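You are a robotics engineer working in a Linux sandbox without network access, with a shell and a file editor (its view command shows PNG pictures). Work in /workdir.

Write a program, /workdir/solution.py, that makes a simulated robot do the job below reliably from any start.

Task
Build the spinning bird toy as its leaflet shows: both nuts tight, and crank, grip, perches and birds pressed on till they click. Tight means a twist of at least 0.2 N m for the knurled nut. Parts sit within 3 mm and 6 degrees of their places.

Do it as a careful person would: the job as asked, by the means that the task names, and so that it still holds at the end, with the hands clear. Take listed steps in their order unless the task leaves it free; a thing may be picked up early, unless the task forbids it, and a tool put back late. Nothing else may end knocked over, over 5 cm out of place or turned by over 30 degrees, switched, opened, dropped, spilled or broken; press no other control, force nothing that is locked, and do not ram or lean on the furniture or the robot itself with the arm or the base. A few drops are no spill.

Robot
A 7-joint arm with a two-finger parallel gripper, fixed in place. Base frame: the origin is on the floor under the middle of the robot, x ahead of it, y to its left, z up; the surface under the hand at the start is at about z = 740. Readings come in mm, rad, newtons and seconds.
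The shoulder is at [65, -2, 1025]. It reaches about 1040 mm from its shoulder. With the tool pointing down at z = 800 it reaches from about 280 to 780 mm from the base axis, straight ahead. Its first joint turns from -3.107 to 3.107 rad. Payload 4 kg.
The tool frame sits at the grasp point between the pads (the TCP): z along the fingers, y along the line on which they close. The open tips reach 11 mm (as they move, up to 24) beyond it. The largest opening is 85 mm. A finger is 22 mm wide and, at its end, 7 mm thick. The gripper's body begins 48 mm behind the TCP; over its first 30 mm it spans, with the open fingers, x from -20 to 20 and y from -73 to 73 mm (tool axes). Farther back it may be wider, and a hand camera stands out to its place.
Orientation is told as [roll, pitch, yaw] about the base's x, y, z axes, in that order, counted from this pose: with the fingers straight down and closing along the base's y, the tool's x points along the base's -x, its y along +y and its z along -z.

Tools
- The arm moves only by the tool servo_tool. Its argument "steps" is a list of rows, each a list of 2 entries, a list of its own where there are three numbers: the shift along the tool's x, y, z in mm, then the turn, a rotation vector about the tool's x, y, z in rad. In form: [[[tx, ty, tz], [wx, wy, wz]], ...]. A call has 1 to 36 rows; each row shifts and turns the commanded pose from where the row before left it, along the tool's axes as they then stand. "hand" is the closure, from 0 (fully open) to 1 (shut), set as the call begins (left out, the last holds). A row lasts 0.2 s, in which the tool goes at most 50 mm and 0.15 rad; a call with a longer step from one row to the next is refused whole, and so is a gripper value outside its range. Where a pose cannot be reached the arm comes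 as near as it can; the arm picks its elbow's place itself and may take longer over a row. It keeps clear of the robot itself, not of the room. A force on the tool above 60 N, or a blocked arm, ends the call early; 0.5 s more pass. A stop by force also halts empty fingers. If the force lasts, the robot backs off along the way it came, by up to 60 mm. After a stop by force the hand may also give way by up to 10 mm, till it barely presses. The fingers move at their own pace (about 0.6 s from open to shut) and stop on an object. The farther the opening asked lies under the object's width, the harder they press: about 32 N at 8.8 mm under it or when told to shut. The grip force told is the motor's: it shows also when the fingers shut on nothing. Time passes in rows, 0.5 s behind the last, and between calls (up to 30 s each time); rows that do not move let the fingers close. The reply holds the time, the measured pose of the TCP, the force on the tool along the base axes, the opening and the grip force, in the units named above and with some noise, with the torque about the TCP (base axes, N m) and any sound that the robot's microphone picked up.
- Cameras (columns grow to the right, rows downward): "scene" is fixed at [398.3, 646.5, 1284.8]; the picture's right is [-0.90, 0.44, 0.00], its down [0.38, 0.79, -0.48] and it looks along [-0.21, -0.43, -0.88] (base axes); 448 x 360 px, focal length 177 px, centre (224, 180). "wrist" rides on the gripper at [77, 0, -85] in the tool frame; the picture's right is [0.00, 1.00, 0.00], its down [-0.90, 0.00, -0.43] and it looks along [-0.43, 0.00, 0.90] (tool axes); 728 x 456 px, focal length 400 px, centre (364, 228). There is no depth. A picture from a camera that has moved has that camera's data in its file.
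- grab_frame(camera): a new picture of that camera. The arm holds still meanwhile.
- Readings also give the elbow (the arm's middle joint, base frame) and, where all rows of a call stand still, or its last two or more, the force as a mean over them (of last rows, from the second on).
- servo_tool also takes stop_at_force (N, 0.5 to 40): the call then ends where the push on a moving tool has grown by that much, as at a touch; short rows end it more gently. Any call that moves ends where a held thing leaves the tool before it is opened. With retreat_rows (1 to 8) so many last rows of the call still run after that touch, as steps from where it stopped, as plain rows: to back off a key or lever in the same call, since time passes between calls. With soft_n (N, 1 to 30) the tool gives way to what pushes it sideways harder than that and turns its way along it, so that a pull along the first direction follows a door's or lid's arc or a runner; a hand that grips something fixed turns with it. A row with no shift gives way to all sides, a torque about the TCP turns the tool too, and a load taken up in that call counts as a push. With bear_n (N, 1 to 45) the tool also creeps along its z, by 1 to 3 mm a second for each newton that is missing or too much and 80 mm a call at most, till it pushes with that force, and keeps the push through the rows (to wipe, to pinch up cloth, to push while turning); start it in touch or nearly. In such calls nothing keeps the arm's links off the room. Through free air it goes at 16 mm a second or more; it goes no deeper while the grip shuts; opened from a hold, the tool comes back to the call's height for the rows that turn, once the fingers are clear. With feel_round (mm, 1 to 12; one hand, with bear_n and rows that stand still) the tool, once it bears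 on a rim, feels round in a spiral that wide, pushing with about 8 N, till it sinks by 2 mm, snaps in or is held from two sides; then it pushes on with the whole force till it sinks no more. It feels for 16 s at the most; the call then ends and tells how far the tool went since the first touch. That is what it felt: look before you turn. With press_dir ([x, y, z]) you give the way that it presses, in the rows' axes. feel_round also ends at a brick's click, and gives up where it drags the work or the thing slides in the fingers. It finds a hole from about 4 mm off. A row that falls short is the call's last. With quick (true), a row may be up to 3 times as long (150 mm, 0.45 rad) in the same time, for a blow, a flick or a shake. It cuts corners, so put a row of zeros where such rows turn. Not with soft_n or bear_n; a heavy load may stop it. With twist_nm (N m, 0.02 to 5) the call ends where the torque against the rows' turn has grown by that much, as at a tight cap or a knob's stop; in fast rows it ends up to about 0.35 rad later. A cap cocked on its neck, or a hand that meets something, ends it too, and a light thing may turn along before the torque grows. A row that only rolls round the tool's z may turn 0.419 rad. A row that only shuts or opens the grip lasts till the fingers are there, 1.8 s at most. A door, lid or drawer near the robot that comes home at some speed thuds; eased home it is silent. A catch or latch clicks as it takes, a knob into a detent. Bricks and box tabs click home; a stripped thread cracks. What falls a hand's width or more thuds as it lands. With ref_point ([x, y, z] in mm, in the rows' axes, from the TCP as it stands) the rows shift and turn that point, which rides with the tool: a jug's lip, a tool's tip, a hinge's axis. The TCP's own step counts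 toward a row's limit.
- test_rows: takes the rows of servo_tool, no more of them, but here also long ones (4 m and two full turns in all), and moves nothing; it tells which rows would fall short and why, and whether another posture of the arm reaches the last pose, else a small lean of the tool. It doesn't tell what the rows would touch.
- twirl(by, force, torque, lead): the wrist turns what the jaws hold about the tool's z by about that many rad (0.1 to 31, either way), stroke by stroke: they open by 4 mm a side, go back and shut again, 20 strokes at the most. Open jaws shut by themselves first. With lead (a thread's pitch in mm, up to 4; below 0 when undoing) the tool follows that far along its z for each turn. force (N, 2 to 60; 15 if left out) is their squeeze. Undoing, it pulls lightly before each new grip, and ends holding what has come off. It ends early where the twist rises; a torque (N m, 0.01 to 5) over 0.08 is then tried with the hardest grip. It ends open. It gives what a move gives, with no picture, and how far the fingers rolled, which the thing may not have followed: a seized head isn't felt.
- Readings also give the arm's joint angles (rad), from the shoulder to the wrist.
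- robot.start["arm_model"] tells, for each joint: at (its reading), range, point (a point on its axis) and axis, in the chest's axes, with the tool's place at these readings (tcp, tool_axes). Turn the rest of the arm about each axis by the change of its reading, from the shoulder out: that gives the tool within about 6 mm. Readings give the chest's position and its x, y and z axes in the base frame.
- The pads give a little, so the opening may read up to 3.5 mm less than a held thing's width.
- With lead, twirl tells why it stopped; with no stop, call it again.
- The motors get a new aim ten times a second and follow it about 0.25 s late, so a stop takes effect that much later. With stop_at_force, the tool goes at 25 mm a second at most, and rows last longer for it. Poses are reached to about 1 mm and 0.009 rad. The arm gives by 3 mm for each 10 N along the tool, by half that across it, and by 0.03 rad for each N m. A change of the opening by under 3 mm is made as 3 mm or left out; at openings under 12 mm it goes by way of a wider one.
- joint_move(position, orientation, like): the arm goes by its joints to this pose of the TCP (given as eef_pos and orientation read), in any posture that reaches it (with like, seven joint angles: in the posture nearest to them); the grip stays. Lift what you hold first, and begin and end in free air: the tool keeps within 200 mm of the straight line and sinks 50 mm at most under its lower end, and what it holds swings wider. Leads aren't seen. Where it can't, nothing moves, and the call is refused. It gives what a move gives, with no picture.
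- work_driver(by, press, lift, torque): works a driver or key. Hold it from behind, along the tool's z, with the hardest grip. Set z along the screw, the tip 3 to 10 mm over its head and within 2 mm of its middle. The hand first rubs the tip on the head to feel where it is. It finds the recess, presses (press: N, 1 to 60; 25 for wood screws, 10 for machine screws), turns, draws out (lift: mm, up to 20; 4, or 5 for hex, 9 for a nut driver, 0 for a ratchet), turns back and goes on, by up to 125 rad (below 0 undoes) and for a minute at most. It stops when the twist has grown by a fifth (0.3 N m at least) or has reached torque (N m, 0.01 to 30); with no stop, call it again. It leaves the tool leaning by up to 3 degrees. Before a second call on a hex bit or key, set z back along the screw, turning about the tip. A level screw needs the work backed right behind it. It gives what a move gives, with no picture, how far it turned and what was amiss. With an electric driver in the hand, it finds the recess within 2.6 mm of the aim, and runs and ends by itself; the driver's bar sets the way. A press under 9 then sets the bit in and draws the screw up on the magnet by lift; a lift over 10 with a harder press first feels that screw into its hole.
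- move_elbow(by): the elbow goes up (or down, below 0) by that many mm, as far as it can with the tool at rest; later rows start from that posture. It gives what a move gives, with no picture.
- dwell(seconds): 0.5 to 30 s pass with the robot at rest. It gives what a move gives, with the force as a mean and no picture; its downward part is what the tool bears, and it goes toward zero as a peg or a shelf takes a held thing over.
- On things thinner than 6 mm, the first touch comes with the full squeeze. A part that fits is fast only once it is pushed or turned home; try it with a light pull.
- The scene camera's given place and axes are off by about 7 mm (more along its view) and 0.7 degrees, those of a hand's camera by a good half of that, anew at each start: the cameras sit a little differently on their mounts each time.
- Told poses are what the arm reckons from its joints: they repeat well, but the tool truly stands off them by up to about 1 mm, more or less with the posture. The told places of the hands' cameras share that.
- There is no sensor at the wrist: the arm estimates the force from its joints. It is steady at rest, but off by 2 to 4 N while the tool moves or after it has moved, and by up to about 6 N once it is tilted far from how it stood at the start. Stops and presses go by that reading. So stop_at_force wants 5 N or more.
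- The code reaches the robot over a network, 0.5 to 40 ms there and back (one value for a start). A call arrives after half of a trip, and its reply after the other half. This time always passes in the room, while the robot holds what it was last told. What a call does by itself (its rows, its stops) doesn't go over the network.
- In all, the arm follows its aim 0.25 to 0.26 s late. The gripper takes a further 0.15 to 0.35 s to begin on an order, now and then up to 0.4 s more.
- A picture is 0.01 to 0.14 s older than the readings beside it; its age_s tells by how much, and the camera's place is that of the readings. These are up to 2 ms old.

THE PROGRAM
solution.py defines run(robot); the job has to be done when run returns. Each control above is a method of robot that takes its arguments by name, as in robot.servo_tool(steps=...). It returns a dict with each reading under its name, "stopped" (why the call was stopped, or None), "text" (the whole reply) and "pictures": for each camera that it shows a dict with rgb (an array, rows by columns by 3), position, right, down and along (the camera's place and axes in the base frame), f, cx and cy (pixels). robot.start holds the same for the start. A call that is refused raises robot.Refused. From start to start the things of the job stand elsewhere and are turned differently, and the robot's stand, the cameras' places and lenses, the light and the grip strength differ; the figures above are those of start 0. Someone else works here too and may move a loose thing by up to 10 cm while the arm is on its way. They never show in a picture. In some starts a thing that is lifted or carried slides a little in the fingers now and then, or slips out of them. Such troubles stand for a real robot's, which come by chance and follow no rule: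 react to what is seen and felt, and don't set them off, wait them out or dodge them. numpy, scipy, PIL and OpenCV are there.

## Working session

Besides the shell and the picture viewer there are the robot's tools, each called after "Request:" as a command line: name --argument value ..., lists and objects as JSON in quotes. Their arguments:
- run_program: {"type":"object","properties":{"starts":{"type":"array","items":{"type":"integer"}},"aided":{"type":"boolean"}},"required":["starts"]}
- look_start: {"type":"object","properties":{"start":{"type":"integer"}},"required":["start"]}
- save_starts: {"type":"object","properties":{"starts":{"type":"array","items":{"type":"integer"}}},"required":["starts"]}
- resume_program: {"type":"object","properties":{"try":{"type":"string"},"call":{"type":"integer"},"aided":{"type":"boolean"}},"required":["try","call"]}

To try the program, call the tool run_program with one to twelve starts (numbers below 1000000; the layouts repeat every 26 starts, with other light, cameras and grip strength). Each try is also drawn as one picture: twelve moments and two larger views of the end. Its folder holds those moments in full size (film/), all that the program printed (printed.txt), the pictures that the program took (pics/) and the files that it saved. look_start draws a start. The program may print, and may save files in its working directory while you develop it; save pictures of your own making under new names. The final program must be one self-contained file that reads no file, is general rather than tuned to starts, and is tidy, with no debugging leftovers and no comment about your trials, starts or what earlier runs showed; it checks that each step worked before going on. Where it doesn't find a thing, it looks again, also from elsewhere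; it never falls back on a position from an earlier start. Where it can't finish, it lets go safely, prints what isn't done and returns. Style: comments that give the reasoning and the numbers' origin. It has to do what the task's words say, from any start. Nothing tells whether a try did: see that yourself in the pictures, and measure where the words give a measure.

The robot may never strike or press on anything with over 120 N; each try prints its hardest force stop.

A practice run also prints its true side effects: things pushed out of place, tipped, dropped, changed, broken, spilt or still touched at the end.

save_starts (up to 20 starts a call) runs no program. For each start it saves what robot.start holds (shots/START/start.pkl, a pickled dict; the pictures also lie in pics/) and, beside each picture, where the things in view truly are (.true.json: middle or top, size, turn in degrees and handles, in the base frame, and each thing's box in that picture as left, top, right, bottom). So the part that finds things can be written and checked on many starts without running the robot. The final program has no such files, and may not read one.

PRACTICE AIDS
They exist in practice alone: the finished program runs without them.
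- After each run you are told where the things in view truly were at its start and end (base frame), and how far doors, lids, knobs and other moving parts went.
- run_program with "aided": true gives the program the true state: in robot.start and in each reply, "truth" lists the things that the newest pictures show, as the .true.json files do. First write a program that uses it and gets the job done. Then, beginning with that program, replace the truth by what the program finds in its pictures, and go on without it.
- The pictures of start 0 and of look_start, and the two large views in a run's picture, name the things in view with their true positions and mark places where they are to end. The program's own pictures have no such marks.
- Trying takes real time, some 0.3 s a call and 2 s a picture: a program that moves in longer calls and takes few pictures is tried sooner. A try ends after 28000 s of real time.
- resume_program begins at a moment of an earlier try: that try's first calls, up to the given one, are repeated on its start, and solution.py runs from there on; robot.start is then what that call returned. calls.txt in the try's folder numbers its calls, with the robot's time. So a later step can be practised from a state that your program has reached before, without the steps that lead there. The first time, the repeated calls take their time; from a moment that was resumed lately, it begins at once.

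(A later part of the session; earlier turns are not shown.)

```bash
cd /workdir && cat src/p3_arm.py src/p4_vision.py
```

```text
# ----------------------------------------------------------------------------------------------
# The arm
# ----------------------------------------------------------------------------------------------

# Link lengths, read off robot.start["arm_model"] with all joints at zero.
SHOULDER = np.array([60.0, 0.0, 1025.0])
UPPER_ARM, FOREARM, WRIST_TO_TCP = 420.8, 314.4, 309.5
OPEN = 85.0                          # the largest opening
ROW_MM, ROW_RAD, ROW_ROLL = 48.0, 0.145, 0.40     # just under what one row may do
MAX_ROWS = 36


class Trouble(Exception):
    """A step did not go as planned; the caller looks again and retries."""


def wrist_of(tool):
    return tool[..., :3, 3] - WRIST_TO_TCP * tool[..., :3, 2]


def posture(tools):
    """Shoulder-to-wrist distance, the wrist's bend and the elbow's place, with the elbow up."""
    wrist = wrist_of(tools)
    span = length(wrist - SHOULDER)
    along = unit(wrist - SHOULDER)
    up = unit(Z - along * along[..., 2:])
    run = (UPPER_ARM ** 2 - FOREARM ** 2 + span ** 2) / (2 * span)
    rise = np.sqrt(np.maximum(UPPER_ARM ** 2 - run ** 2, 0))
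    elbow = SHOULDER + along * run[..., None] + up * rise[..., None]
    return span, angle_between(wrist - elbow, tools[..., :3, 2]), elbow


def spin_of(tools):
    """The tool's turn about the vertical, leaving aside its lean."""
    return np.arctan2(-tools[..., 1, 0] - tools[..., 0, 1], tools[..., 1, 1] - tools[..., 0, 0])


def lean_of(tool):
    return swing(-Z, tool[:3, 2])


def tool_axes(lean, spin):
    return rot(lean) @ rot(Z * spin) @ DOWN


def last_joint(tools):
    """Where joint 7 stands for these poses, roughly: at 0 the camera is on the far side."""
    return wrap(spin_of(tools) - heading(wrist_of(tools) - SHOULDER) - np.pi)


def strain(tools):
    """How near poses are to the arm's limits: 0 is at ease, from 1 on they are out of reach."""
    span, bend, _ = posture(tools)
    return np.max([(span - 680) / 48, (340 - span) / 70, (bend - 1.65) / 0.33,
                   (np.abs(last_joint(tools)) - 2.5) / 0.5, 0 * span], axis=0)


def between(a, b, share):
    """The pose that lies this share of the way from a to b."""
    turn = rotvec(a[:3, :3].T @ b[:3, :3])
    return pose(a[:3, 3] + share * (b[:3, 3] - a[:3, 3]), a[:3, :3] @ rot(turn * share))


def rows_along(poses, step=ROW_MM, turn_step=ROW_RAD):
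    """servo_tool rows that lead from the first pose through all the others."""
    rows = []
    for a, b in zip(poses, poses[1:]):
        distance, angle = apart(a, b)
        only_rolls = distance < 1e-6 and angle_between(a[:3, 2], b[:3, 2]) < 1e-6
        limit = max(turn_step, ROW_ROLL) if only_rolls and turn_step >= ROW_RAD else turn_step
        count = int(np.ceil(max(distance / step, angle / limit) - 1e-6))
        for k in range(count):
            row = inv(between(a, b, k / count)) @ between(a, b, (k + 1) / count)
            shift = np.round(row[:3, 3], 6)
            rows.append([shift.tolist(), np.round(rotvec(row), 7).tolist()])
    return rows


# A reading lies up to 0.5 mm and 0.0045 rad off the commanded pose; these are the variances.
READING_NOISE = np.diag([0.4 ** 2] * 3 + [0.003 ** 2] * 3)


class Arm:
    """The robot's controls, in terms of poses in the base frame.

    Rows count from the commanded pose, which is never told. A small error in its orientation
    grows to millimetres over a long move, so a Kalman filter tracks it from the readings.
    """

    def __init__(self, robot):
        self.robot = robot
        self.bias = np.zeros(3)      # the told TCP's offset against the told camera places
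        self.clicks = 0
        self.read(robot.start)
        self.forget_aim()

    def read(self, reply):
        self.reply = reply
        axes = Rotation.from_euler("xyz", reply["orientation"]).as_matrix() @ DOWN
        self.tool = pose(np.array(reply["eef_pos"]) - self.bias, axes)
        self.joints = np.array(reply["joint angles"])
        self.width = reply["grip_width"]
        self.force = np.array(reply["ft_force"])
        self.clicks += any(line.startswith("heard") and ("snap" in line or "click" in line)
                           for line in reply["text"].splitlines())
        return reply

    def rebias(self, tool, share):
        """Moves the readings that share of the way to the tool's place as the camera has it."""
        shift = share * (tool[:3, 3] - self.tool[:3, 3])
        self.bias, self.tool, self.aim = self.bias - shift, moved(self.tool, shift), moved(self.aim, shift)

    def forget_aim(self):
        self.aim, self.doubt = self.tool, 9 * READING_NOISE

    def track_aim(self, goal, in_free_air):
        carried = np.eye(6)
        carried[:3, 3:] = np.cross(goal[:3, 3] - self.aim[:3, 3], np.eye(3))
        self.aim, self.doubt = goal, carried @ self.doubt @ carried.T + 0.02 * READING_NOISE
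        if in_free_air:
            miss = np.r_[self.tool[:3, 3] - goal[:3, 3], rotvec(self.tool @ inv(goal))]
            weighed = np.linalg.inv(self.doubt + READING_NOISE)
            if miss @ weighed @ miss > 40:    # far beyond chance: the robot has reset its aim
                return self.forget_aim()
            gain = self.doubt @ weighed
            fix = gain @ miss
            self.aim = pose(goal[:3, 3] + fix[:3], rot(fix[3:]) @ goal[:3, :3])
            self.doubt = self.doubt - gain @ self.doubt

    def call(self, control, **arguments):
        """Runs a control that leaves the commanded pose wherever it has ended."""
        self.read(getattr(self.robot, control)(**arguments))
        self.forget_aim()
        return self.reply

    def follow(self, poses, step=ROW_MM, turn_step=ROW_RAD, width=None, rest=0, touch=False, **options):
        """Goes through the poses. Returns False if the arm was stopped or fell short.

        touch: the move may end in contact, where the reading is no guide to the commanded pose.
        """
        rows = rows_along([self.aim] + list(poses), step, turn_step)
        rows += [[[0, 0, 0], [0, 0, 0]]] * max(rest, not rows)
        if width is not None:
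            options["hand"] = float(np.clip(1 - width / OPEN, 0, 1))
        for first in range(0, len(rows), MAX_ROWS):
            reply = self.read(self.robot.servo_tool(steps=rows[first:first + MAX_ROWS], **options))
            if reply["stopped"] or "out of reach" in reply["text"]:
                self.forget_aim()
                return False
        if "bear_n" in options or "soft_n" in options:
            self.forget_aim()
        else:
            self.track_aim(poses[-1] if len(poses) else self.aim, not touch)
        return True

    def go(self, poses, **options):
        if not self.follow(poses, **options):
            raise Trouble(f"the arm stopped short ({self.reply['stopped'] or 'out of reach'})")

    def feel_to(self, goal, force):
        """Goes to the goal until something is met. Returns the distance that is left.

        The force estimate drifts, so a stop only counts once the tool gets no farther.
        """
        for _ in range(4):
            before = self.tool
            if self.follow([goal], step=3, stop_at_force=force, touch=True) or apart(before, self.tool)[0] < 1:
                break
        return apart(goal, self.tool)[0]

    def reaches(self, poses):
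        """Asks the robot whether it can go through these poses from where it stands."""
        for step, turn_step in ((80, 0.3), (160, 0.5), (400, 1.0)):
            rows = rows_along([self.aim] + list(poses), step, turn_step)
            if len(rows) <= MAX_ROWS:
                break
        try:
            return not rows or "every row is in reach" in self.robot.test_rows(steps=rows)["text"]
        except self.robot.Refused:
            return False


# ----------------------------------------------------------------------------------------------
# Pictures: colours, outlines, and fitting a shape's outline to the edges seen
# ----------------------------------------------------------------------------------------------

# Hue from, hue to (degrees) and least saturation of each material, after white balance.
COLOURS = {"red": (-20, 10, 0.36), "brown": (9, 30, 0.24), "walnut": (9, 30, 0.22),
           "wood": (22, 39, 0.27), "yellow": (38, 60, 0.45), "green": (80, 150, 0.22),
           "blue": (198, 240, 0.38), "orange": (14, 36, 0.55)}


def hue_and_saturation(rgb):
    r, g, b = np.moveaxis(rgb, -1, 0)
    top = np.maximum(np.maximum(r, g), b)
    hue = np.degrees(np.arctan2(np.sqrt(3) * (g - b), 2 * r - g - b))
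    # The 12 grey levels added keep the grain of dark pixels from passing for colour.
    return hue, (top - np.minimum(np.minimum(r, g), b)) / (top + 12)


def likeness(hue, saturation, colour):
    """From 0 to 1: how well pixels match a material's colour."""
    first, last, least = COLOURS[colour]
    inside = (last - first) / 2 - np.abs(wrap(hue - (first + last) / 2, 360))
    return np.clip(0.5 + inside / 6, 0, 1) * np.clip(0.5 + (saturation - least) / 0.16, 0, 1)


class View:
    """A picture of the hand camera, with the place it was taken from."""

    def __init__(self, picture, width, mount_error=np.eye(4)):
        rgb = cv2.GaussianBlur(picture["rgb"].astype(np.float32), (0, 0), 0.6)
        # Board and table are all but grey and fill most pictures: they give the white balance.
        sample = rgb[::4, ::4].reshape(-1, 3)
        sample = sample[(sample.min(1) > 35) & (sample.max(1) < 250)]
        tints = sample / sample.mean(1, keepdims=True)
        cast = np.ones(3)
        for allowed in (0.14, 0.07):
            grey = tints[np.abs(tints - cast).max(1) < allowed]
            cast = np.median(grey, axis=0) if len(grey) > 300 else cast
        self.rgb = rgb / cast.astype(np.float32)
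        axes = np.c_[picture["right"], picture["down"], picture["along"]]
        self.told = pose(picture["position"], Rotation.from_matrix(axes).as_matrix())
        self.focal = picture["f"]
        self.centre = np.array([picture["cx"], picture["cy"]]) - 0.5
        self.size = np.array(rgb.shape[1::-1])
        self.tool = self.told @ inv(MOUNT)
        low, high = hand_boxes(width)
        fingers = Shape([("black", a + CORNERS * (b - a)) for a, b in zip(low[:10], high[:10])])
        self.hand = {fingers: self.tool}     # shapes and poses of the fingers and of what they hold
        self.masks = {}
        self.correct(mount_error)

    def correct(self, mount_error):
        self.camera = self.told @ mount_error
        self.eye = self.camera[:3, 3]

    def project(self, points):
        local = (points - self.eye) @ self.camera[:3, :3]
        return local[..., :2] / np.maximum(local[..., 2:], 1e-3) * self.focal + self.centre

    def rays(self, pixels):
        flat = (np.asarray(pixels, float) - self.centre) / self.focal
        return unit(np.insert(flat, 2, 1.0, axis=-1)) @ self.camera[:3, :3].T

    def on_plane(self, pixels, z):
        rays = self.rays(pixels)
        return self.eye + rays * (z - self.eye[2]) / np.minimum(rays[..., 2:], -1e-3)

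    def inside(self, pixels, margin=2):
        return np.all((pixels > margin) & (pixels < self.size - 1 - margin), axis=-1)

    def sample(self, pixels, image=None):
        grid = np.asarray(pixels, np.float32)
        return cv2.remap(self.rgb if image is None else image, grid[..., 0], grid[..., 1],
                         cv2.INTER_LINEAR, borderMode=cv2.BORDER_REPLICATE)

    def mask(self, colour, blur=0.0):
        if (colour, blur) not in self.masks:
            mask = likeness(*hue_and_saturation(self.rgb), colour).astype(np.float32)
            self.masks[colour, blur] = cv2.GaussianBlur(mask, (0, 0), blur) if blur else mask
        return self.masks[colour, blur]

    def blocked(self, rays, distances, others, colours=None):
        """Whether any of the others (shape, pose) lies on these rays before the distances.

        With colours, a piece that lies behind also counts if it has the ray's colour.
        """
        hidden = np.zeros(len(rays), bool)
        for shape, place in others:
            eye, local = carry(inv(place), self.eye), rays @ place[:3, :3]
            near = length(np.cross(shape.middle - eye, local)) < shape.radius
            if near.any():
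                met = shape.hits(eye, local[near])
                hidden[near] |= met.min(axis=1) < distances[near]
                if colours is not None:
                    behind = np.char.replace(shape.colours, "walnut", "brown")[met.argmin(axis=1)]
                    hidden[near] |= np.isfinite(met.min(axis=1)) & (behind == colours[near])
        return hidden


def outline(shape, place, view, others=(), spacing=2.5):
    """The visible outline: points (shape's frame), outward normals (pixels), colours inside."""
    points, normals, owners = [], [], []
    loops = []
    for index, (colour, corners) in enumerate(shape.pieces):
        if colour == "plain":
            continue
        pixels = view.project(carry(place, corners))
        order = cv2.convexHull(pixels.astype(np.float32), returnPoints=False)[:, 0]
        loops.append((index, corners[order], pixels[order]))
    eye = carry(inv(place), view.eye)
    for index, (_, x, z, radius, facing) in enumerate(shape.circles, len(shape.pieces)):
        corners = circle(radius, z, x, 48)
        if facing * (eye[2] - z) > 0.2 * length(eye - [x, 0, z]):
            loops.append((index, corners, view.project(carry(place, corners))))
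    for index, corners, pixels in loops:
        edges = np.roll(pixels, -1, axis=0) - pixels
        side = np.sign(np.sum(pixels[:, 0] * edges[:, 1] - pixels[:, 1] * edges[:, 0]))
        run = np.r_[0, np.cumsum(length(edges))]
        at = np.arange(spacing / 2, min(run[-1], 4000), spacing)
        edge = np.searchsorted(run, at) - 1
        share = ((at - run[edge]) / (run[edge + 1] - run[edge]))[:, None]
        points.append(corners[edge] * (1 - share) + corners[(edge + 1) % len(corners)] * share)
        normals.append(side * unit(edges[edge, ::-1] * [1, -1]))
        owners.append(np.full(len(at), index))
    points, normals, owners = np.vstack(points), np.vstack(normals), np.concatenate(owners)
    colours = np.array([*shape.colours, *[ring[0] for ring in shape.circles]])
    # An edge shows where the ray just outside it meets nothing nearer, nor the same colour.
    pixels = view.project(carry(place, points))
    rays, distances = view.rays(pixels + 1.5 * normals), length(points - eye)
    met = shape.hits(eye, rays @ place[:3, :3])
    count = len(shape.pieces)
    on_face = owners >= count
    alike = (colours[:count] == colours[owners, None]) & ~on_face[:, None]
    hides = (met < distances[:, None] - np.where(on_face, 3.0, -1.0)[:, None]) | (alike & (met < 1e9))
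    hides[np.flatnonzero(~on_face), owners[~on_face]] = False
    shown = ~hides.any(axis=1) & view.inside(pixels, 4)
    hand = [item for item in view.hand.items() if item[0] is not shape]
    shown &= ~view.blocked(rays, distances, [*hand, *others], colours[owners])
    return points[shown], normals[shown], colours[owners[shown]]


def find_edges(view, pixels, normals, colours, reach, keen):
    """How far along each normal the colour ends (pixels), and how surely (0 to 1).

    keen: any step in the picture counts too, as shaded flanks lose their colour. That is only
    safe where the pose is all but known.
    """
    steps = np.arange(-reach - 4, reach + 4.01, 0.5)
    rgb = view.sample(pixels[:, None] + normals[:, None] * steps[:, None])
    hue, saturation = hue_and_saturation(rgb)
    drop = np.zeros((len(pixels), len(steps) - 16))
    for colour in np.unique(colours):
        rows = colours == colour
        light = np.log(rgb[rows].mean(axis=2) + 10)
        rise = light[:, 10:-6] - light[:, 6:-10]
        if colour in COLOURS:
            total = np.cumsum(likeness(hue[rows], saturation[rows], colour), axis=1)
            drop[rows] = (total[:, 7:-9] - total[:, 2:-14] - total[:, 13:-3] + total[:, 8:-8]) / 5
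        else:    # bare metal has no colour of its own: a step of 10 % in brightness is a sure edge
            drop[rows] = np.abs(rise) / (np.abs(rise) + 0.08)
        if colour == "brown":    # its shaded side is too dark to show a hue
            drop[rows] = np.maximum(drop[rows], np.clip(rise * 2, 0, 0.7))
    if keen:
        change = np.abs(np.log((rgb[:, 10:-6] + 15) / (rgb[:, 6:-10] + 15))).max(axis=2)
        drop = np.maximum(drop, 0.8 * change / (change + 0.15))
    offsets = steps[8:-8]
    best = np.argmax(drop * (1 - 0.4 * (offsets / reach) ** 2), axis=1)
    rows = np.arange(len(pixels))
    sure = np.clip((drop[rows, best] - 0.15) / 0.4, 0, 1)
    # The colour test only finds the pixel; the edge lies where the mix of both sides is steepest.
    window = rgb[rows[:, None], best[:, None] + np.arange(3, 14)]
    mix = np.sum(window * unit(window[:, :2].sum(1) - window[:, -2:].sum(1))[:, None], axis=2)
    slope = np.maximum(mix[:, :-2] - mix[:, 2:], 0) ** 2 + 1e-6
    # Shading makes coloured parts look half a pixel smaller than their known sizes.
    shaded = 0.45 * np.isin(colours, list(COLOURS))
    return offsets[best] + slope @ np.arange(-2, 2.01, 0.5) / slope.sum(axis=1) + shaded, sure


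class Match:
    """A shape's outline in one view, paired with the edges found near it."""

    def __init__(self, shape, place, view, reach, others=(), keen=False):
        self.view = view
        self.points, self.normals, colours = outline(shape, place, view, others)
        self.found, self.sure = np.zeros((0, 2)), np.zeros(0)
        if len(self.points):
            pixels = view.project(carry(place, self.points))
            offsets, self.sure = find_edges(view, pixels, self.normals, colours, reach, keen)
            self.found = pixels + self.normals * offsets[:, None]

    def linearised(self, place):
        """The misses (pixels), and how a small move of the shape or the camera makes up for them."""
        view, seen = self.view, inv(self.view.camera) @ place
        local = carry(seen, self.points)
        flat = local[:, :2] / local[:, 2:]
        pull = np.c_[self.normals, -np.sum(self.normals * flat, axis=1)] * view.focal / local[:, 2:]
        own = pull @ seen[:3, :3]
        misses = np.sum((self.found - flat * view.focal - view.centre) * self.normals, axis=1)
        return misses, np.c_[own, np.cross(self.points, own)], -np.c_[pull, np.cross(local, pull)]


def nudged(place, step):
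    return place @ pose(step[:3], rot(step[3:6]))


def fit(shape, place, views, reaches=(8, 5, 3, 2), others=(), prior=None, keen=False):
    """Moves the shape till its outline lies on the edges in all views.

    prior: (pose, frame, six standard deviations along and about that frame's axes).
    Returns the pose, and the share of the outline that lies on an edge.
    """
    quality = 0.0
    for reach in reaches:
        matches = [Match(shape, place, view, reach, others, keen and reach < 4) for view in views]
        sure = np.concatenate([match.sure for match in matches])
        if len(sure) < 12:
            return place, 0.0
        for _ in range(3):
            misses, rows, _ = map(np.concatenate, zip(*[match.linearised(place) for match in matches]))
            weights = sure / (1 + (misses / (0.25 * reach)) ** 2)
            # Light damping holds still what the outline cannot tell, as the spin of a cylinder.
            normal = rows.T @ (rows * weights[:, None]) + np.diag([0.3] * 3 + [300.0] * 3)
            pull = rows.T @ (weights * misses)
            if prior is not None:    # neighbouring edge points err together: count them as 2 px off
                expected, frame, spread = prior
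                off = inv(frame) @ place @ inv(expected) @ frame
                own = inv(frame) @ place
                lever = np.cross(own[:3, 3], own[:3, :3].T).T
                carried = np.block([[own[:3, :3], lever], [np.zeros((3, 3)), own[:3, :3]]])
                stiff = carried.T * (2.0 / np.asarray(spread, float)) ** 2
                normal += stiff @ carried
                pull -= stiff @ np.r_[off[:3, 3], rotvec(off)]
            place = nudged(place, np.linalg.solve(normal, pull))
        quality = np.mean(sure * np.exp(-(misses / 1.2) ** 2))
    return place, quality


def calibrate(shape, place, views):
    """Finds the camera's true seat on the hand, from views of one shape from all round."""
    mount_error = np.eye(4)
    for view in views:
        view.correct(mount_error)
    for reach in (3, 2, 2, 2):
        matches = []
        for view in views:    # at first the views disagree, so each finds its edges by itself
            own = place
            if reach == 3:
                own, _ = fit(shape, place, [view], (16, 10, 6, 4),
                             prior=(place, place, [5, 5, 5, 0.02, 0.02, 0.03]))
            matches.append(Match(shape, own, view, reach))
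        sure = np.concatenate([match.sure for match in matches])
        for scale in (20, 3, 1, 0.5) if reach == 3 else (0.5, 0.5):
            misses, *rows = map(np.concatenate, zip(*[match.linearised(place) for match in matches]))
            rows, weights = np.hstack(rows), sure / (1 + (misses / scale) ** 2)
            damping = np.diag([0.3] * 3 + [300.0] * 3 + [0.3] * 3 + [1e4] * 3)
            step = np.linalg.solve(rows.T @ (rows * weights[:, None]) + damping, rows.T @ (weights * misses))
            place, mount_error = nudged(place, step), nudged(mount_error, step[6:])
            for view in views:
                view.correct(mount_error)
    return mount_error, place, np.mean(sure * np.exp(-(misses / 1.2) ** 2))


def even_turns(step):
    """Orientations spread evenly, about that far apart."""
    count = int(2 * TURN / step ** 2)
    heights, around = 1 - (np.arange(count) + 0.5) * 2 / count, np.arange(count) * 2.39996
    ups = np.c_[np.sqrt(1 - heights ** 2)[:, None] * np.c_[np.cos(around), np.sin(around)], heights]
    return np.concatenate([turned(swing(Z, up)) @ spins(int(TURN / step)) for up in ups])


TURNS = even_turns(rad(18))


def overlap(shape, places, views):
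    """For each pose, how much of the silhouette lies on the shape's colours, less what lies beside."""
    points, normals, colours = shape.facets
    world = points @ places[:, :3, :3].transpose(0, 2, 1) + places[:, None, :3, 3]
    total = np.zeros(len(places))
    for view in views:
        sight = np.einsum("nij,ni->nj", places[:, :3, :3], view.eye - world.mean(axis=1))
        sizes = np.maximum(sight @ normals.T, 0) / length(sight)[:, None] ** 3
        pixels = view.project(world)
        for colour in set(colours) & set(COLOURS):
            own = colours == colour
            total += np.sum(sizes[:, own] * (view.sample(pixels[:, own], view.mask(colour, 1.0)) - 0.45), axis=1)
    return total


def rough_poses(shape, places, views, count, spread):
    """The best few of the poses, each bettered by trying others round it.

    spread: how far these may lie, along and about the base's axes.
    """
    kept = []
    for index in np.argsort(-overlap(shape, places, views))[:400]:
        if len(kept) < 3 * count and all(np.sum(places[index, :3, :3] * places[k, :3, :3]) < 2.7 for k in kept):
            kept.append(index)
    places, random = places[kept] @ pose(shape.centroid), np.random.default_rng(1)
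    for size in (1.5, 1, 1, 0.7, 0.7, 0.5, 0.3):
        nudges = random.normal(size=(40, 6)) * size * spread
        nudges[0] = 0
        tried = np.repeat(places[:, None], 40, axis=1)
        tried[..., :3, :3] = Rotation.from_rotvec(nudges[:, 3:]).as_matrix() @ tried[..., :3, :3]
        tried[..., :3, 3] += nudges[:, :3]
        scores = overlap(shape, tried.reshape(-1, 4, 4) @ pose(-shape.centroid), views).reshape(-1, 40)
        places = tried[np.arange(len(kept)), scores.argmax(axis=1)]
    return list(places[np.argsort(-scores.max(axis=1))[:count]] @ pose(-shape.centroid))


def blob_middle(colour, near, radius, views, z=None):
    """Where the rays through the middles of the colour's patches round that point meet (at z)."""
    normal, pull = 0.002 * np.eye(3), 0.002 * near
    if z is not None:
        normal, pull = normal + np.diag(100 * Z), pull + 100 * z * Z
    for view in views:
        rows, columns = np.nonzero(view.mask(colour) > 0.5)
        pixels, centre = np.c_[columns, rows], view.project(near)
        for _ in range(3):
            close = pixels[length(pixels - centre) < radius * view.focal / length(near - view.eye)]
            centre = close.mean(axis=0) if len(close) else centre
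        ray = view.rays(centre)
        across = np.eye(3) - np.outer(ray, ray)
        normal, pull = normal + across, pull + across @ view.eye
    return np.linalg.solve(normal, pull)
```

```bash
cd /workdir && cat src/p5_room.py src/p6_plan.py
```

```text
# ----------------------------------------------------------------------------------------------
# Room for the hand: clearances, ways and places to look from
# ----------------------------------------------------------------------------------------------

def tip_reach(width):
    """How far the fingertips lie beyond the TCP: they swing on links 57 mm long."""
    return 11.0 + (np.sqrt(57.1 ** 2 - (37.6 - (OPEN - width) / 2) ** 2) - 43.0) * 13 / 13.9


def hand_boxes(width):
    """The hand as boxes in the tool frame (low corners, high corners); the two pads come first."""
    half, tip = width / 2, tip_reach(width)
    sided = [((-11, half, tip - 38), (11, half + 7, tip)),                    # pad
             ((-9, half + 6, tip - 42), (9, half + 14, tip - 6)),             # finger
             ((-15, half + 1, tip - 62), (15, half + 24, tip - 35)),          # knuckle
             ((-20, half - 8, tip - 72), (20, min(half + 38, 73), tip - 48)),  # links
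             ((-20, 0, -80), (20, 73 - (OPEN - width) * 0.12, tip - 66))]
    boxes = []
    for low, high in sided:
        boxes += [(low, high), ((low[0], -high[1], low[2]), (high[0], -low[1], high[2]))]
    boxes += [((-38, -48, -150), (38, 48, -78)),          # body
              ((30, -24, -125), (100, 24, -72)),          # hand camera and its bracket
              ((-64, -20, -130), (-30, 20, -78)),         # box opposite the camera
              ((-46, -46, -345), (46, 46, -150)),         # wrist
              ((30, -48, -185), (88, 48, -140))]          # the arm's own camera module
    boxes = np.array(boxes, float)
    return boxes[:, 0], boxes[:, 1]


# The fingers are measured; the bulky parts of the hand are only known to a few mm.
SLACK = np.array([0.0] * 4 + [1.0] * 6 + [4.0] * 5)
CORNERS = np.array([[i, j, k] for i in (0, 1) for j in (0, 1) for k in (0, 1)], float)


def box_distances(points, low, high):
    """Signed distance of each point (rows) from each box (columns)."""
    outside = np.maximum(low - points[:, None], points[:, None] - high)
    return length(np.maximum(outside, 0)) + np.minimum(outside.max(axis=2), 0)


class Room:
    """All that the hand must keep clear of: the table, the work board and clouds of points."""

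    def __init__(self):
        self.board = None
        self.clouds = {}

    def on_board(self, points, margin=0.0):
        local = carry(inv(self.board), points)
        return np.all(np.abs(local[..., :2]) < BOARD_HALF + margin, axis=-1)

    def floor(self, points, margin=0.0):
        """The height of the surface under these points."""
        if self.board is None:
            return np.full(np.shape(points)[:-1], TABLE_Z + BOARD_THICK)
        return self.board[2, 3] - BOARD_THICK * ~self.on_board(points, margin)

    def set_board(self, board):
        """Its rim also goes in as points, as a finger may cross it with all its corners clear."""
        self.board, steps = board, np.linspace(-1, 1, 300)
        rim = [np.c_[steps, 0 * steps + side] for side in (-1, 1)]
        rim = np.vstack(rim + [edge[::2, ::-1] for edge in rim]) * BOARD_HALF
        self.clouds["rim"] = carry(board, np.insert(rim, 2, -1.5, axis=1))

    def obstacles(self, without=()):
        clouds = [cloud for name, cloud in self.clouds.items() if name not in without]
        return np.vstack(clouds) if clouds else np.zeros((0, 3))

    def headroom(self, tools, width):
        """How far the hand stays above the board or table, for each pose."""
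        low, high = hand_boxes(width)
        corners = (low[:, None] + CORNERS * (high - low)[:, None]).reshape(-1, 3)
        corners = corners @ np.swapaxes(tools[..., :3, :3], -1, -2) + tools[..., None, :3, 3]
        return (corners[..., 2] - self.floor(corners) - np.repeat(SLACK, 8)).min(axis=-1)

    def clearance(self, tool, width, points, load=None):
        """The least gap to the points, and to the surface below. load: held points, tool frame."""
        low, high = hand_boxes(width)
        gap, above = 60.0, self.headroom(tool, width)
        local = carry(inv(tool), points)
        near = local[(np.abs(local[:, :2]).max(axis=1) < 130) & (local[:, 2] < 55)]
        for part, boxes in ((near[near[:, 2] > -100], slice(0, 10)),
                            (near[near[:, 2] < -45], slice(10, None))):
            if len(part):
                gap = min(gap, (box_distances(part, low[boxes], high[boxes]) - SLACK[boxes]).min())
        # The forearm, 55 mm in radius, only matters for tall things.
        tall = points[points[:, 2] > TABLE_Z + 100]
        wrist, elbow = wrist_of(tool), posture(tool)[2]
        if len(tall):
            share = np.clip((tall - wrist) @ (elbow - wrist) / FOREARM ** 2, 0, 1)
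            gap = min(gap, length(tall - wrist - share[:, None] * (elbow - wrist)).min() - 65)
        if load is not None:
            held = carry(tool, load)
            above = min(above, (held[:, 2] - self.floor(held)).min())
            close = local[np.all((local > load.min(0) - 30) & (local < load.max(0) + 30), axis=1)]
            if len(close):
                gap = min(gap, cKDTree(load).query(close)[0].min() - 2)
        return gap, above

    def is_free(self, poses, width, points, margin, load=None):
        """Whether the hand keeps the margin on its way through the poses."""
        for a, b in zip(poses, poses[1:]):
            distance, angle = apart(a, b)
            count = int(np.ceil(max(distance, angle * 120) / 14)) or 1
            for k in range(1, count + 1):
                if min(self.clearance(between(a, b, k / count), width, points, load)) < margin:
                    return False
        return True


def within_span(tool):
    """The pose, drawn in towards the shoulder if the arm could not stretch that far."""
    out = wrist_of(tool) - SHOULDER
    allowed = np.sqrt(max(724.0 ** 2 - out[2] ** 2, 0))
    return moved(tool, -unit(out * [1, 1, 0]) * max(length(out[:2]) - allowed, 0))


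def arc(start, goal, height, spin_by):
    """Up to the height, round the shoulder while the hand turns, and down to the goal."""
    lean0, lean1, spin0 = lean_of(start), lean_of(goal), spin_of(start)
    out0, out1 = wrist_of(start) - SHOULDER, wrist_of(goal) - SHOULDER
    sweep = wrap(heading(out1) - heading(out0))
    z0, z1 = max(start[2, 3], height), max(goal[2, 3], height)
    count = int(max(abs(sweep) / 0.25, abs(spin_by) / 0.58, length(lean1 - lean0) / 0.29)) + 1
    poses = []
    for share in np.linspace(0, 1, count + 1):
        axes = tool_axes(lean0 + share * (lean1 - lean0), spin0 + share * spin_by)
        radius = length(out0[:2]) * (1 - share) + length(out1[:2]) * share
        at = SHOULDER + radius * level(heading(out0) + share * sweep) + WRIST_TO_TCP * axes[:, 2]
        at[2] = z0 + share * (z1 - z0)
        poses.append(within_span(pose(at, axes)))
    if z1 <= goal[2, 3]:
        poses.pop()
    return poses[int(z0 <= start[2, 3]):] + [goal]


def spins_between(start, goal, joint):
    """The ways to spin from one pose to the other, first the one that suits joint 7 best."""
    spin = wrap(spin_of(goal) - spin_of(start))
    sweep = wrap(heading(wrist_of(goal) - SHOULDER) - heading(wrist_of(start) - SHOULDER))
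    options = sorted((spin, spin - TURN, spin + TURN), key=lambda s: abs(joint + s - sweep))
    return [s for s in options[:2] if abs(joint + s - sweep) < 4.4]


def ways(room, start, goal, width, points, load=None, joint=None):
    """Free ways from start to goal, each a list of poses, the lowest first."""
    ends = [min(room.clearance(p, width, points, load)) for p in (start, goal)]
    margin = min(10.0, max(min(ends) - 1, 0.0))
    lowest = min(start[2, 3], goal[2, 3])
    heights = [lowest] + [h for h in TABLE_Z + np.arange(70, 350, 45) if h > lowest + 20]
    for spin in spins_between(start, goal, last_joint(start) if joint is None else joint):
        for height in heights:
            poses = arc(start, goal, height, spin)
            if room.is_free([start] + poses, width, points, margin, load):
                yield poses
                break


# Hand attitudes to look from: every 15 degrees of spin, upright or leaning in eight directions.
ATTITUDES = np.array([tool_axes(level(towards) * rad(lean), spin)
                      for lean in (0, 15, 30, 45) for spin in rad(np.arange(0, 360, 15))
                      for towards in rad(np.arange(0, 360 if lean else 1, 45))])


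def viewpoints(target, distance):
    """Tool poses that show the target from that distance, a little above the picture's middle
    where the fingers never are; also the direction from the target to the camera for each."""
    sight = ATTITUDES @ unit(MOUNT[:3, :3] @ [0, -0.1, 1])
    tools = np.tile(np.eye(4), (len(ATTITUDES), 1, 1))
    tools[:, :3, :3] = ATTITUDES
    tools[:, :3, 3] = target - distance * sight - ATTITUDES @ MOUNT[:3, 3]
    return tools, -sight


# ----------------------------------------------------------------------------------------------
# How each part can be held, and the choice of a hold that suits both ends of a move
# ----------------------------------------------------------------------------------------------

APPROACH = 35.0      # the last stretch to a part is straight along the fingers
LIFT = 26.0          # a part is first lifted straight up, enough to come off any pin
HOVER = 7.0          # a held part waits this far above its pin while the camera checks both


class Hold:
    """The tool's pose in a part's frame. Only a final hold is steady enough to mount the part."""

    def __init__(self, tips, pitch, width, cost, final=True, frame=np.eye(4)):
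        # The fingers close along the frame's y and point down its z, turned by the pitch about y.
        axes = rot(Y * pitch) @ DOWN
        self.tool = frame @ pose(tips - axes[:, 2] * tip_reach(width), axes)
        self.width, self.cost, self.final = width, cost, final


def from_above(lowest, width, pitches=(0, -15, 15, -30, 30), frames=(np.eye(4),), cost=0.0):
    """Holds along the part's axis, the pads' lower corners at that height."""
    return [Hold(Z * (lowest + 11 * abs(np.sin(pitch))), pitch, width, cost + 2 * abs(pitch), True, frame)
            for pitch in rad(pitches) for frame in frames]


def from_aside(height, bite, width, frames=(np.eye(4),), cost=0.4, final=True):
    """Holds across the part's axis at that height, a pad's corner passing the axis by the bite.

    A lying part is stood up by one of these: at a pitch of 45 degrees the hand leans as much
    one way at the table as it leans the other way at the toy.
    """
    holds = []
    for pitch in rad([side * angle for side in (-1, 1) for angle in range(45, 136, 15)]):
        side, sin, cos = np.sign(pitch), abs(np.sin(pitch)), np.cos(pitch) + 1e-9
        across = np.array([side * abs(cos), 0, -sin * np.sign(cos)])      # along the pad's end
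        chord = bite * cos / sin + min(bite / abs(cos), 22) * across[2]
        tips = np.array([-side * bite, 0, height - chord / 2]) + 11 * across
        # With a negative pitch the camera is below at the toy, where it sees socket and peg.
        holds += [Hold(tips, pitch, width, cost + (pitch > 0) * final, final and abs(pitch) < 1.1, frame)
                  for frame in frames]
    return holds


ROUND = 24           # a round part is tried in this many turns about its axis


class Part:
    """A part of the kit: where it is, where it goes, and how it may be held and laid down.

    rests: the directions in its frame that point up when it lies on a floor;
    entry: how far above its seat it first meets its pin;
    symmetry: turns about z after which it looks the same; freedom: turns it may be mounted in.
    """

    def __init__(self, name, shape, holds, rests, parent=None, seat=(0, 0, 0), entry=PEG,
                 symmetry=1, freedom=ROUND):
        self.name, self.shape, self.rests = name, shape, unit(rests)
        self.parent, self.seat, self.entry = parent, np.array(seat, float), entry
        self.symmetry, self.freedom = symmetry, freedom
        self.kind = name.split()[-1]
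        points, owners = shape.skin()
        self.solid = points[shape.colours[owners] != "orange"]      # the beak gives the pads no hold
        self.holds = [hold for hold in holds if self.is_clear_of(hold)]
        self.pose, self.on_pin, self.fast = None, False, False
        self.tried = []              # tool poses from which taking it has been tried
        self.duds = []               # places where something else was taken for it

    def is_clear_of(self, hold):
        """Whether the hand touches the part with the pads' faces alone."""
        return box_distances(carry(inv(hold.tool), self.solid), *hand_boxes(hold.width + 2.5)).min() > 0

    def middle(self):
        return carry(self.pose, self.shape.middle)

    def same_poses(self):
        """The poses that look like the present one; a round part's first has its y level."""
        place = self.pose
        if self.symmetry == ROUND and abs(place[2, 2]) < 0.99:
            place = place @ turned(Z * heading(place[2, :2]))
        return place @ spins(self.symmetry)

    def resting_poses(self, spot, as_it_lay=False):
        """Its stable poses round that spot of a floor, in every heading."""
        poses = []
        for up in [*self.rests] + [self.pose[2, :3]] * as_it_lay:
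            axes = rot(swing(up, Z))
            origin = -(axes @ self.shape.middle) * [1, 1, 0] - Z * (self.shape.corners @ up).min()
            poses.append(pose(spot) @ spins(ROUND) @ pose(origin, axes))
        return np.concatenate(poses)


def make_kit():
    """All parts by name, in the leaflet's order."""
    crosswise, lengthwise = turned(Z * np.pi / 2), turned(X * np.pi / 2)

    def both_ways(frame):
        return frame @ spins(2)

    def by_ends(size, bite, x=0.0):
        """Holds by top and bottom, for a lying part whose sides are out of reach."""
        frame = pose([x, 0, size / 2]) @ lengthwise
        return from_aside(0, bite, size, [frame], 0.8, False)

    def by_ends_on_flank(size, bite, x):
        return [hold for frame in both_ways(crosswise) for hold in
                from_aside(0, bite, size, [pose([x, 0, size / 2]) @ frame @ lengthwise], 0.8, False)]

    # The base is lifted by its two middle pins, between which its weight lies.
    middle = pose(X * (PINS["red"] + PINS["yellow"]) / 2)
    span = PINS["yellow"] - PINS["red"] + 6
    base = Part("base", BASE, from_above(3, span, frames=both_ways(middle @ crosswise)), [Z])
    kit = [base]
    for colour, x in PINS.items():
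        kit.append(Part(f"{colour} gear", gear_shape(colour), from_above(11, 18.7), [Z], base,
                        (x, 0, WASHER), PIN_TOP - WASHER, TEETH[colour], TEETH[colour]))
    gears = dict(zip(PINS, kit[1:]))
    kit.append(Part("bridge", BRIDGE, from_above(-2, 34, (0, -12, 12, -24, 24), both_ways(middle)), [Z],
                    base, (0, 0, POST_TOP), STUD_TOP - POST_TOP, freedom=1))
    # The wrist turns a nut about the tool's z, so only holds in line with it are final.
    holds = from_above(3, 25.6, [0]) + from_above(6, 25.6, [0], cost=0.5)
    for pitch in rad(np.r_[-135:0:15, 15:136:15]):
        holds += [Hold(Z * 8.8 + rot(Y * pitch) @ [aside, 0, -depth], pitch, 25.6,
                       1.5 + abs(aside) / 20 - depth / 5, False) for depth in (5, 1.5) for aside in (0, -7, 7)]
    for name, x in zip(("first nut", "second nut"), STUDS):
        kit.append(Part(name, NUT, holds, [Z, X, -X], base, (x, 0, POST_TOP + BRIDGE_THICK),
                        STUD_TOP - POST_TOP - BRIDGE_THICK, ROUND))
    # Crank and birds lie on a flank, so they are held by their two ends.
    ends = both_ways(pose(X * 12.9) @ crosswise)
    holds = from_aside(17, 5.8, 44, ends) + from_aside(17, 4, 44, ends, 2) + from_above(8, 44, frames=ends)
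    holds += by_ends_on_flank(21, 6.5, 0)
    crank = Part("crank", CRANK, holds, [(-0.05, 1, 0), (-0.05, -1, 0)], gears["green"], Z * HUB_TOP)
    holds = from_aside(13, 6.5, 16) + from_aside(13, 4, 16, cost=2) + from_above(8, 16) + by_ends(24, 6.5)
    kit += [crank, Part("grip", GRIP, holds, [X, -X, Z], crank, (CRANK_THROW, 0, CRANK_TOP), symmetry=ROUND)]
    for colour, top in PERCHES.items():
        height = max(top - 14, top * 0.65)
        holds = from_aside(height, 6, 15) + from_aside(height, 4, 15, cost=2) + from_above(top - 20, 15)
        holds += by_ends(top + PEG, 6) if top + PEG < OPEN - 8 else []
        kit.append(Part(f"{colour} perch", perch_shape(colour), holds, [X, -X, Z], gears[colour],
                        Z * HUB_TOP, symmetry=ROUND))
    ends = both_ways(pose(X * -4) @ crosswise)
    holds = from_aside(26.5, 7.5, 46, ends) + from_aside(26.5, 5, 46, ends, 2) + by_ends_on_flank(26, 6.5, -4)
    for (colour, top), perch in zip(PERCHES.items(), kit[-3:]):
        kit.append(Part(f"{colour} bird", bird_shape(colour), holds, [(0, 1, 0.05), (0, -1, 0.05)],
                        perch, Z * top))
    # The shut fingertips press on a part's top, over its socket; on a bird, clear of the head.
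    for part in kit:
        top = {"crank": Z * CRANK_TOP, "bird": [-2.5, 0, 25.5]}.get(part.kind, Z * part.shape.corners[:, 2].max())
        part.presses = [Hold(np.zeros(3), pitch, 0, 3 * abs(pitch), frame=frame)
                        for pitch in rad([0, -12, 12]) for frame in both_ways(pose(top) @ crosswise)]
    return {part.name: part for part in kit}


class Option:
    """One hold at one pose of the part, with the opening that has room there."""

    def __init__(self, hold, place, cost):
        self.hold, self.place, self.cost = hold, place, cost
        self.tool = place @ hold.tool
        self.opening = None


def options(room, holds, places, least_headroom=0.8):
    """The pairs of hold and pose that the arm reaches with the hand above the floor, best first."""
    found = []
    for hold in holds:
        tools = places @ hold.tool
        backed = tools @ pose(-Z * APPROACH)
        strains = np.maximum(strain(tools), strain(backed))
        fits = (strains < 0.92) & (tools[:, 2, 2] < 0.05)
        for width in (hold.width, hold.width + 8):
            fits &= room.headroom(tools, width) > least_headroom
        costs = hold.cost + 1.5 * strains ** 2 + 0.08 * last_joint(tools) ** 2
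        found += [Option(hold, places[k], costs[k]) for k in np.flatnonzero(fits)]
    return sorted(found, key=lambda option: option.cost)


def has_room(room, option, points, margins, lift=0.0):
    """Checks the way in and out. The widest free opening is noted, and a tight spot costs more."""
    if option.opening is None:
        option.opening = 0.0
        points = points[length(points - option.tool[:3, 3]) < 480]
        way = [option.tool @ pose(-Z * back) for back in (0, APPROACH / 2, APPROACH)]
        raised = [moved(option.tool, Z * up) for up in (0, lift / 2, lift)]
        gap = min(room.clearance(tool, option.hold.width, points)[0] for tool in raised)
        for margin in margins if gap > 1.5 else ():
            opening = min(option.hold.width + margin, OPEN)
            closing = np.linspace(option.hold.width, opening, 4)[1:3]
            gaps, aboves = zip(*[room.clearance(tool, opening, points) for tool in way],
                               *[room.clearance(option.tool, width, points) for width in closing])
            if min(gaps) > 1.5 and min(aboves) > 0.5:
                option.opening = opening
                option.cost += 3 / min(gap, *gaps) + 0.05 * (margins[0] - margin)
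                break
    return option.opening > 0


def best_options(room, candidates, points, margins, lift, count=3):
    """The few best candidates that have room."""
    found = []
    for option in candidates:
        if len(found) >= count and option.cost > sorted(o.cost for o in found)[count - 1]:
            break
        if has_room(room, option, points, margins, lift):
            found.append(option)
    return sorted(found, key=lambda option: option.cost)[:count]


PICK_MARGINS, RELEASE_MARGINS = (18, 12, 8), (12, 8)


def mounting_options(room, part, hold, seats):
    return best_options(room, options(room, [hold], seats), room.obstacles([part.name]),
                        RELEASE_MARGINS, part.entry + HOVER)


def direct_picks(room, part, places, ends):
    """Picks from one of the places, with a hold for which ends gives a cost at the far end."""
    candidates = options(room, list(ends), places)
    for option in candidates:
        option.cost += ends[option.hold]
        for tool in part.tried:
            distance, angle = apart(tool, option.tool)
            option.cost += 2.0 * (distance < 12 and angle < 0.4)
    candidates.sort(key=lambda option: option.cost)
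    return best_options(room, candidates, room.obstacles([part.name]), PICK_MARGINS, LIFT)


def makeshift_holds(room, part):
    """Holds worked out for a part that lies too awkwardly for the usual ones.

    Each pad must meet the part with its face, and the two contacts must lie about opposite.
    """
    centre, holds = carry(part.pose, part.shape.centroid), []
    points = carry(part.pose, part.solid) - centre
    tools = np.array([pose(centre, rot(Z * spin) @ rot(X * roll) @ rot(Y * pitch) @ DOWN)
                      for spin in rad(np.arange(0, 360, 10)) for roll in rad([0, -12, 12, -24, 24])
                      for pitch in rad(np.arange(-60, 61, 12))])
    tools = tools[strain(tools) < 0.92]
    for axes in tools[::len(tools) // 600 + 1, :3, :3]:
        local, found = points @ axes, []
        for x, z in itertools.product(range(-16, 17, 4), range(-4, 15, 3)):
            inset = np.minimum(11 - np.abs(local[:, 0] - x), z - local[:, 2])     # from the pads' outline
            met = local[inset > -1.5, 1]
            if len(met) == 0 or not 10 < np.ptp(met) < OPEN - 10:
                continue
            sides = [(inset > 1.5) & (np.abs(local[:, 1] - end) < 0.8) for end in (met.min(), met.max())]
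            if all(side.any() for side in sides):
                skew = length(local[sides[0]][:, None, ::2] - local[sides[1]][:, ::2]).min() / np.ptp(met)
                cost = 3 + 6 * skew + abs(x) / 20 + 4 / min(inset[side].max() for side in sides)
                tips = centre + axes @ [x, (met.min() + met.max()) / 2, z]
                found += [(cost, tips, np.ptp(met))] * int(skew < 0.35)
        for cost, tips, width in sorted(found, key=lambda item: item[0]):
            hold = Hold(np.zeros(3), 0, width, cost, False, inv(part.pose) @ pose(tips, axes @ DOWN))
            if room.headroom(part.pose @ hold.tool, width) > 1 and part.is_clear_of(hold):
                holds.append(hold)
                break
    return holds


def free_spots(room, part, count=5):
    """Places on the board with room all round, at an easy reach and near the part."""
    grid = np.mgrid[-380:381:20, -120:121:20, 0:1].reshape(3, -1).T
    spots = carry(room.board, grid)
    # The toy counts as 70 mm bigger all round, to leave the hand room to work on it.
    room_round = np.minimum(cKDTree(room.obstacles([part.name, "rim"])[:, :2]).query(spots[:, :2])[0],
                            cKDTree(room.clouds["base"][:, :2]).query(spots[:, :2])[0] - 70)
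    costs = (np.abs(length((spots - SHOULDER)[:, :2]) - 500) / 100 - np.minimum(room_round, 110) / 25
             + length(spots - part.middle()) / 400 + 100 * (room_round < part.shape.radius + 12))
    found = []
    for index in np.argsort(costs):
        if costs[index] < 50 and len(found) < count and all(length(spots[index] - s) > 50 for s in found):
            found.append(spots[index])
    return found


def staging_plan(room, part, ends):
    """A pick, and a place to lay the part down from where a final hold can be had."""
    points = room.obstacles([part.name])
    usable = {option.hold for option in options(room, part.holds, part.same_poses())}
    for spot in free_spots(room, part):
        places, onward = [], {}
        for place in part.resting_poses(spot):
            found = options(room, list(ends), place @ spins(min(part.symmetry, 4)))
            if found:
                places.append(place)
                onward[place.tobytes()] = min(option.cost + ends[option.hold] for option in found)
        puts = {}
        for hold in [hold for hold in part.holds if hold in usable and places]:
            candidates = options(room, [hold], np.array(places), 0.3)
            for option in candidates:
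                option.cost += onward[option.place.tobytes()] - hold.cost
            candidates.sort(key=lambda option: option.cost)
            for put in best_options(room, candidates, points, RELEASE_MARGINS, 20, 1):
                puts[hold] = put
        costs = {hold: put.cost for hold, put in puts.items()}
        for pick in direct_picks(room, part, part.same_poses(), costs):
            if direct_picks(room, part, puts[pick.hold].place @ spins(part.symmetry), ends):
                return pick, puts[pick.hold]
    return None


def parking_option(room, part, hold):
    """Any way to put down a part from this hold; if the fingers stand out, it drops the last bit."""
    points = room.obstacles([part.name])
    for drop in (0, 3, 8, 15):
        for spot in free_spots(room, part):
            candidates = options(room, [hold], part.resting_poses(spot + Z * drop, drop > 0), 0.3)
            for option in best_options(room, candidates, points, RELEASE_MARGINS, 20, 1):
                return option
    return None


def stud_strain(places):
    """The arm's strain with the hand upright over the farther of a base's studs."""
    tools = np.array([pose([x, 0, 90], DOWN) for x in STUDS])
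    span = length(wrist_of(places[..., None, :, :] @ tools) - SHOULDER)
    return np.maximum((span - 680) / 48, (400 - span) / 70).max(axis=-1)


def base_places(room, base):
    """Free places for the base, wholly on the board and in easy reach, the best first."""
    grid = np.mgrid[-300:301:15, -120:121:15, 0:1].reshape(3, -1).T + Z * BASE_HEIGHT
    turns = rad(np.arange(-90, 91, 15))
    places = np.array([pose(spot, rot(Z * (heading(base.pose[:3, 0]) + turn)))
                       for spot in carry(room.board, grid) for turn in turns])
    rim = np.mgrid[-142:143:28.4, -42:43:28, 0:1].reshape(3, -1).T
    rims = rim @ places[:, :3, :3].transpose(0, 2, 1) + places[:, None, :3, 3]
    gaps = cKDTree(room.obstacles([base.name, "rim"])[:, :2]).query(rims[..., :2])[0].min(axis=1)
    costs = (np.maximum(stud_strain(places), -1) + np.abs(np.tile(turns, len(grid))) / 2
             + length(places[:, :3, 3] - base.pose[:3, 3]) / 300 - np.minimum(gaps, 70) / 25)
    fits = room.on_board(rims, 8).all(axis=1) & (gaps > 24) & (stud_strain(places) < 0.5)
    return places[fits][np.argsort(costs[fits])]
```

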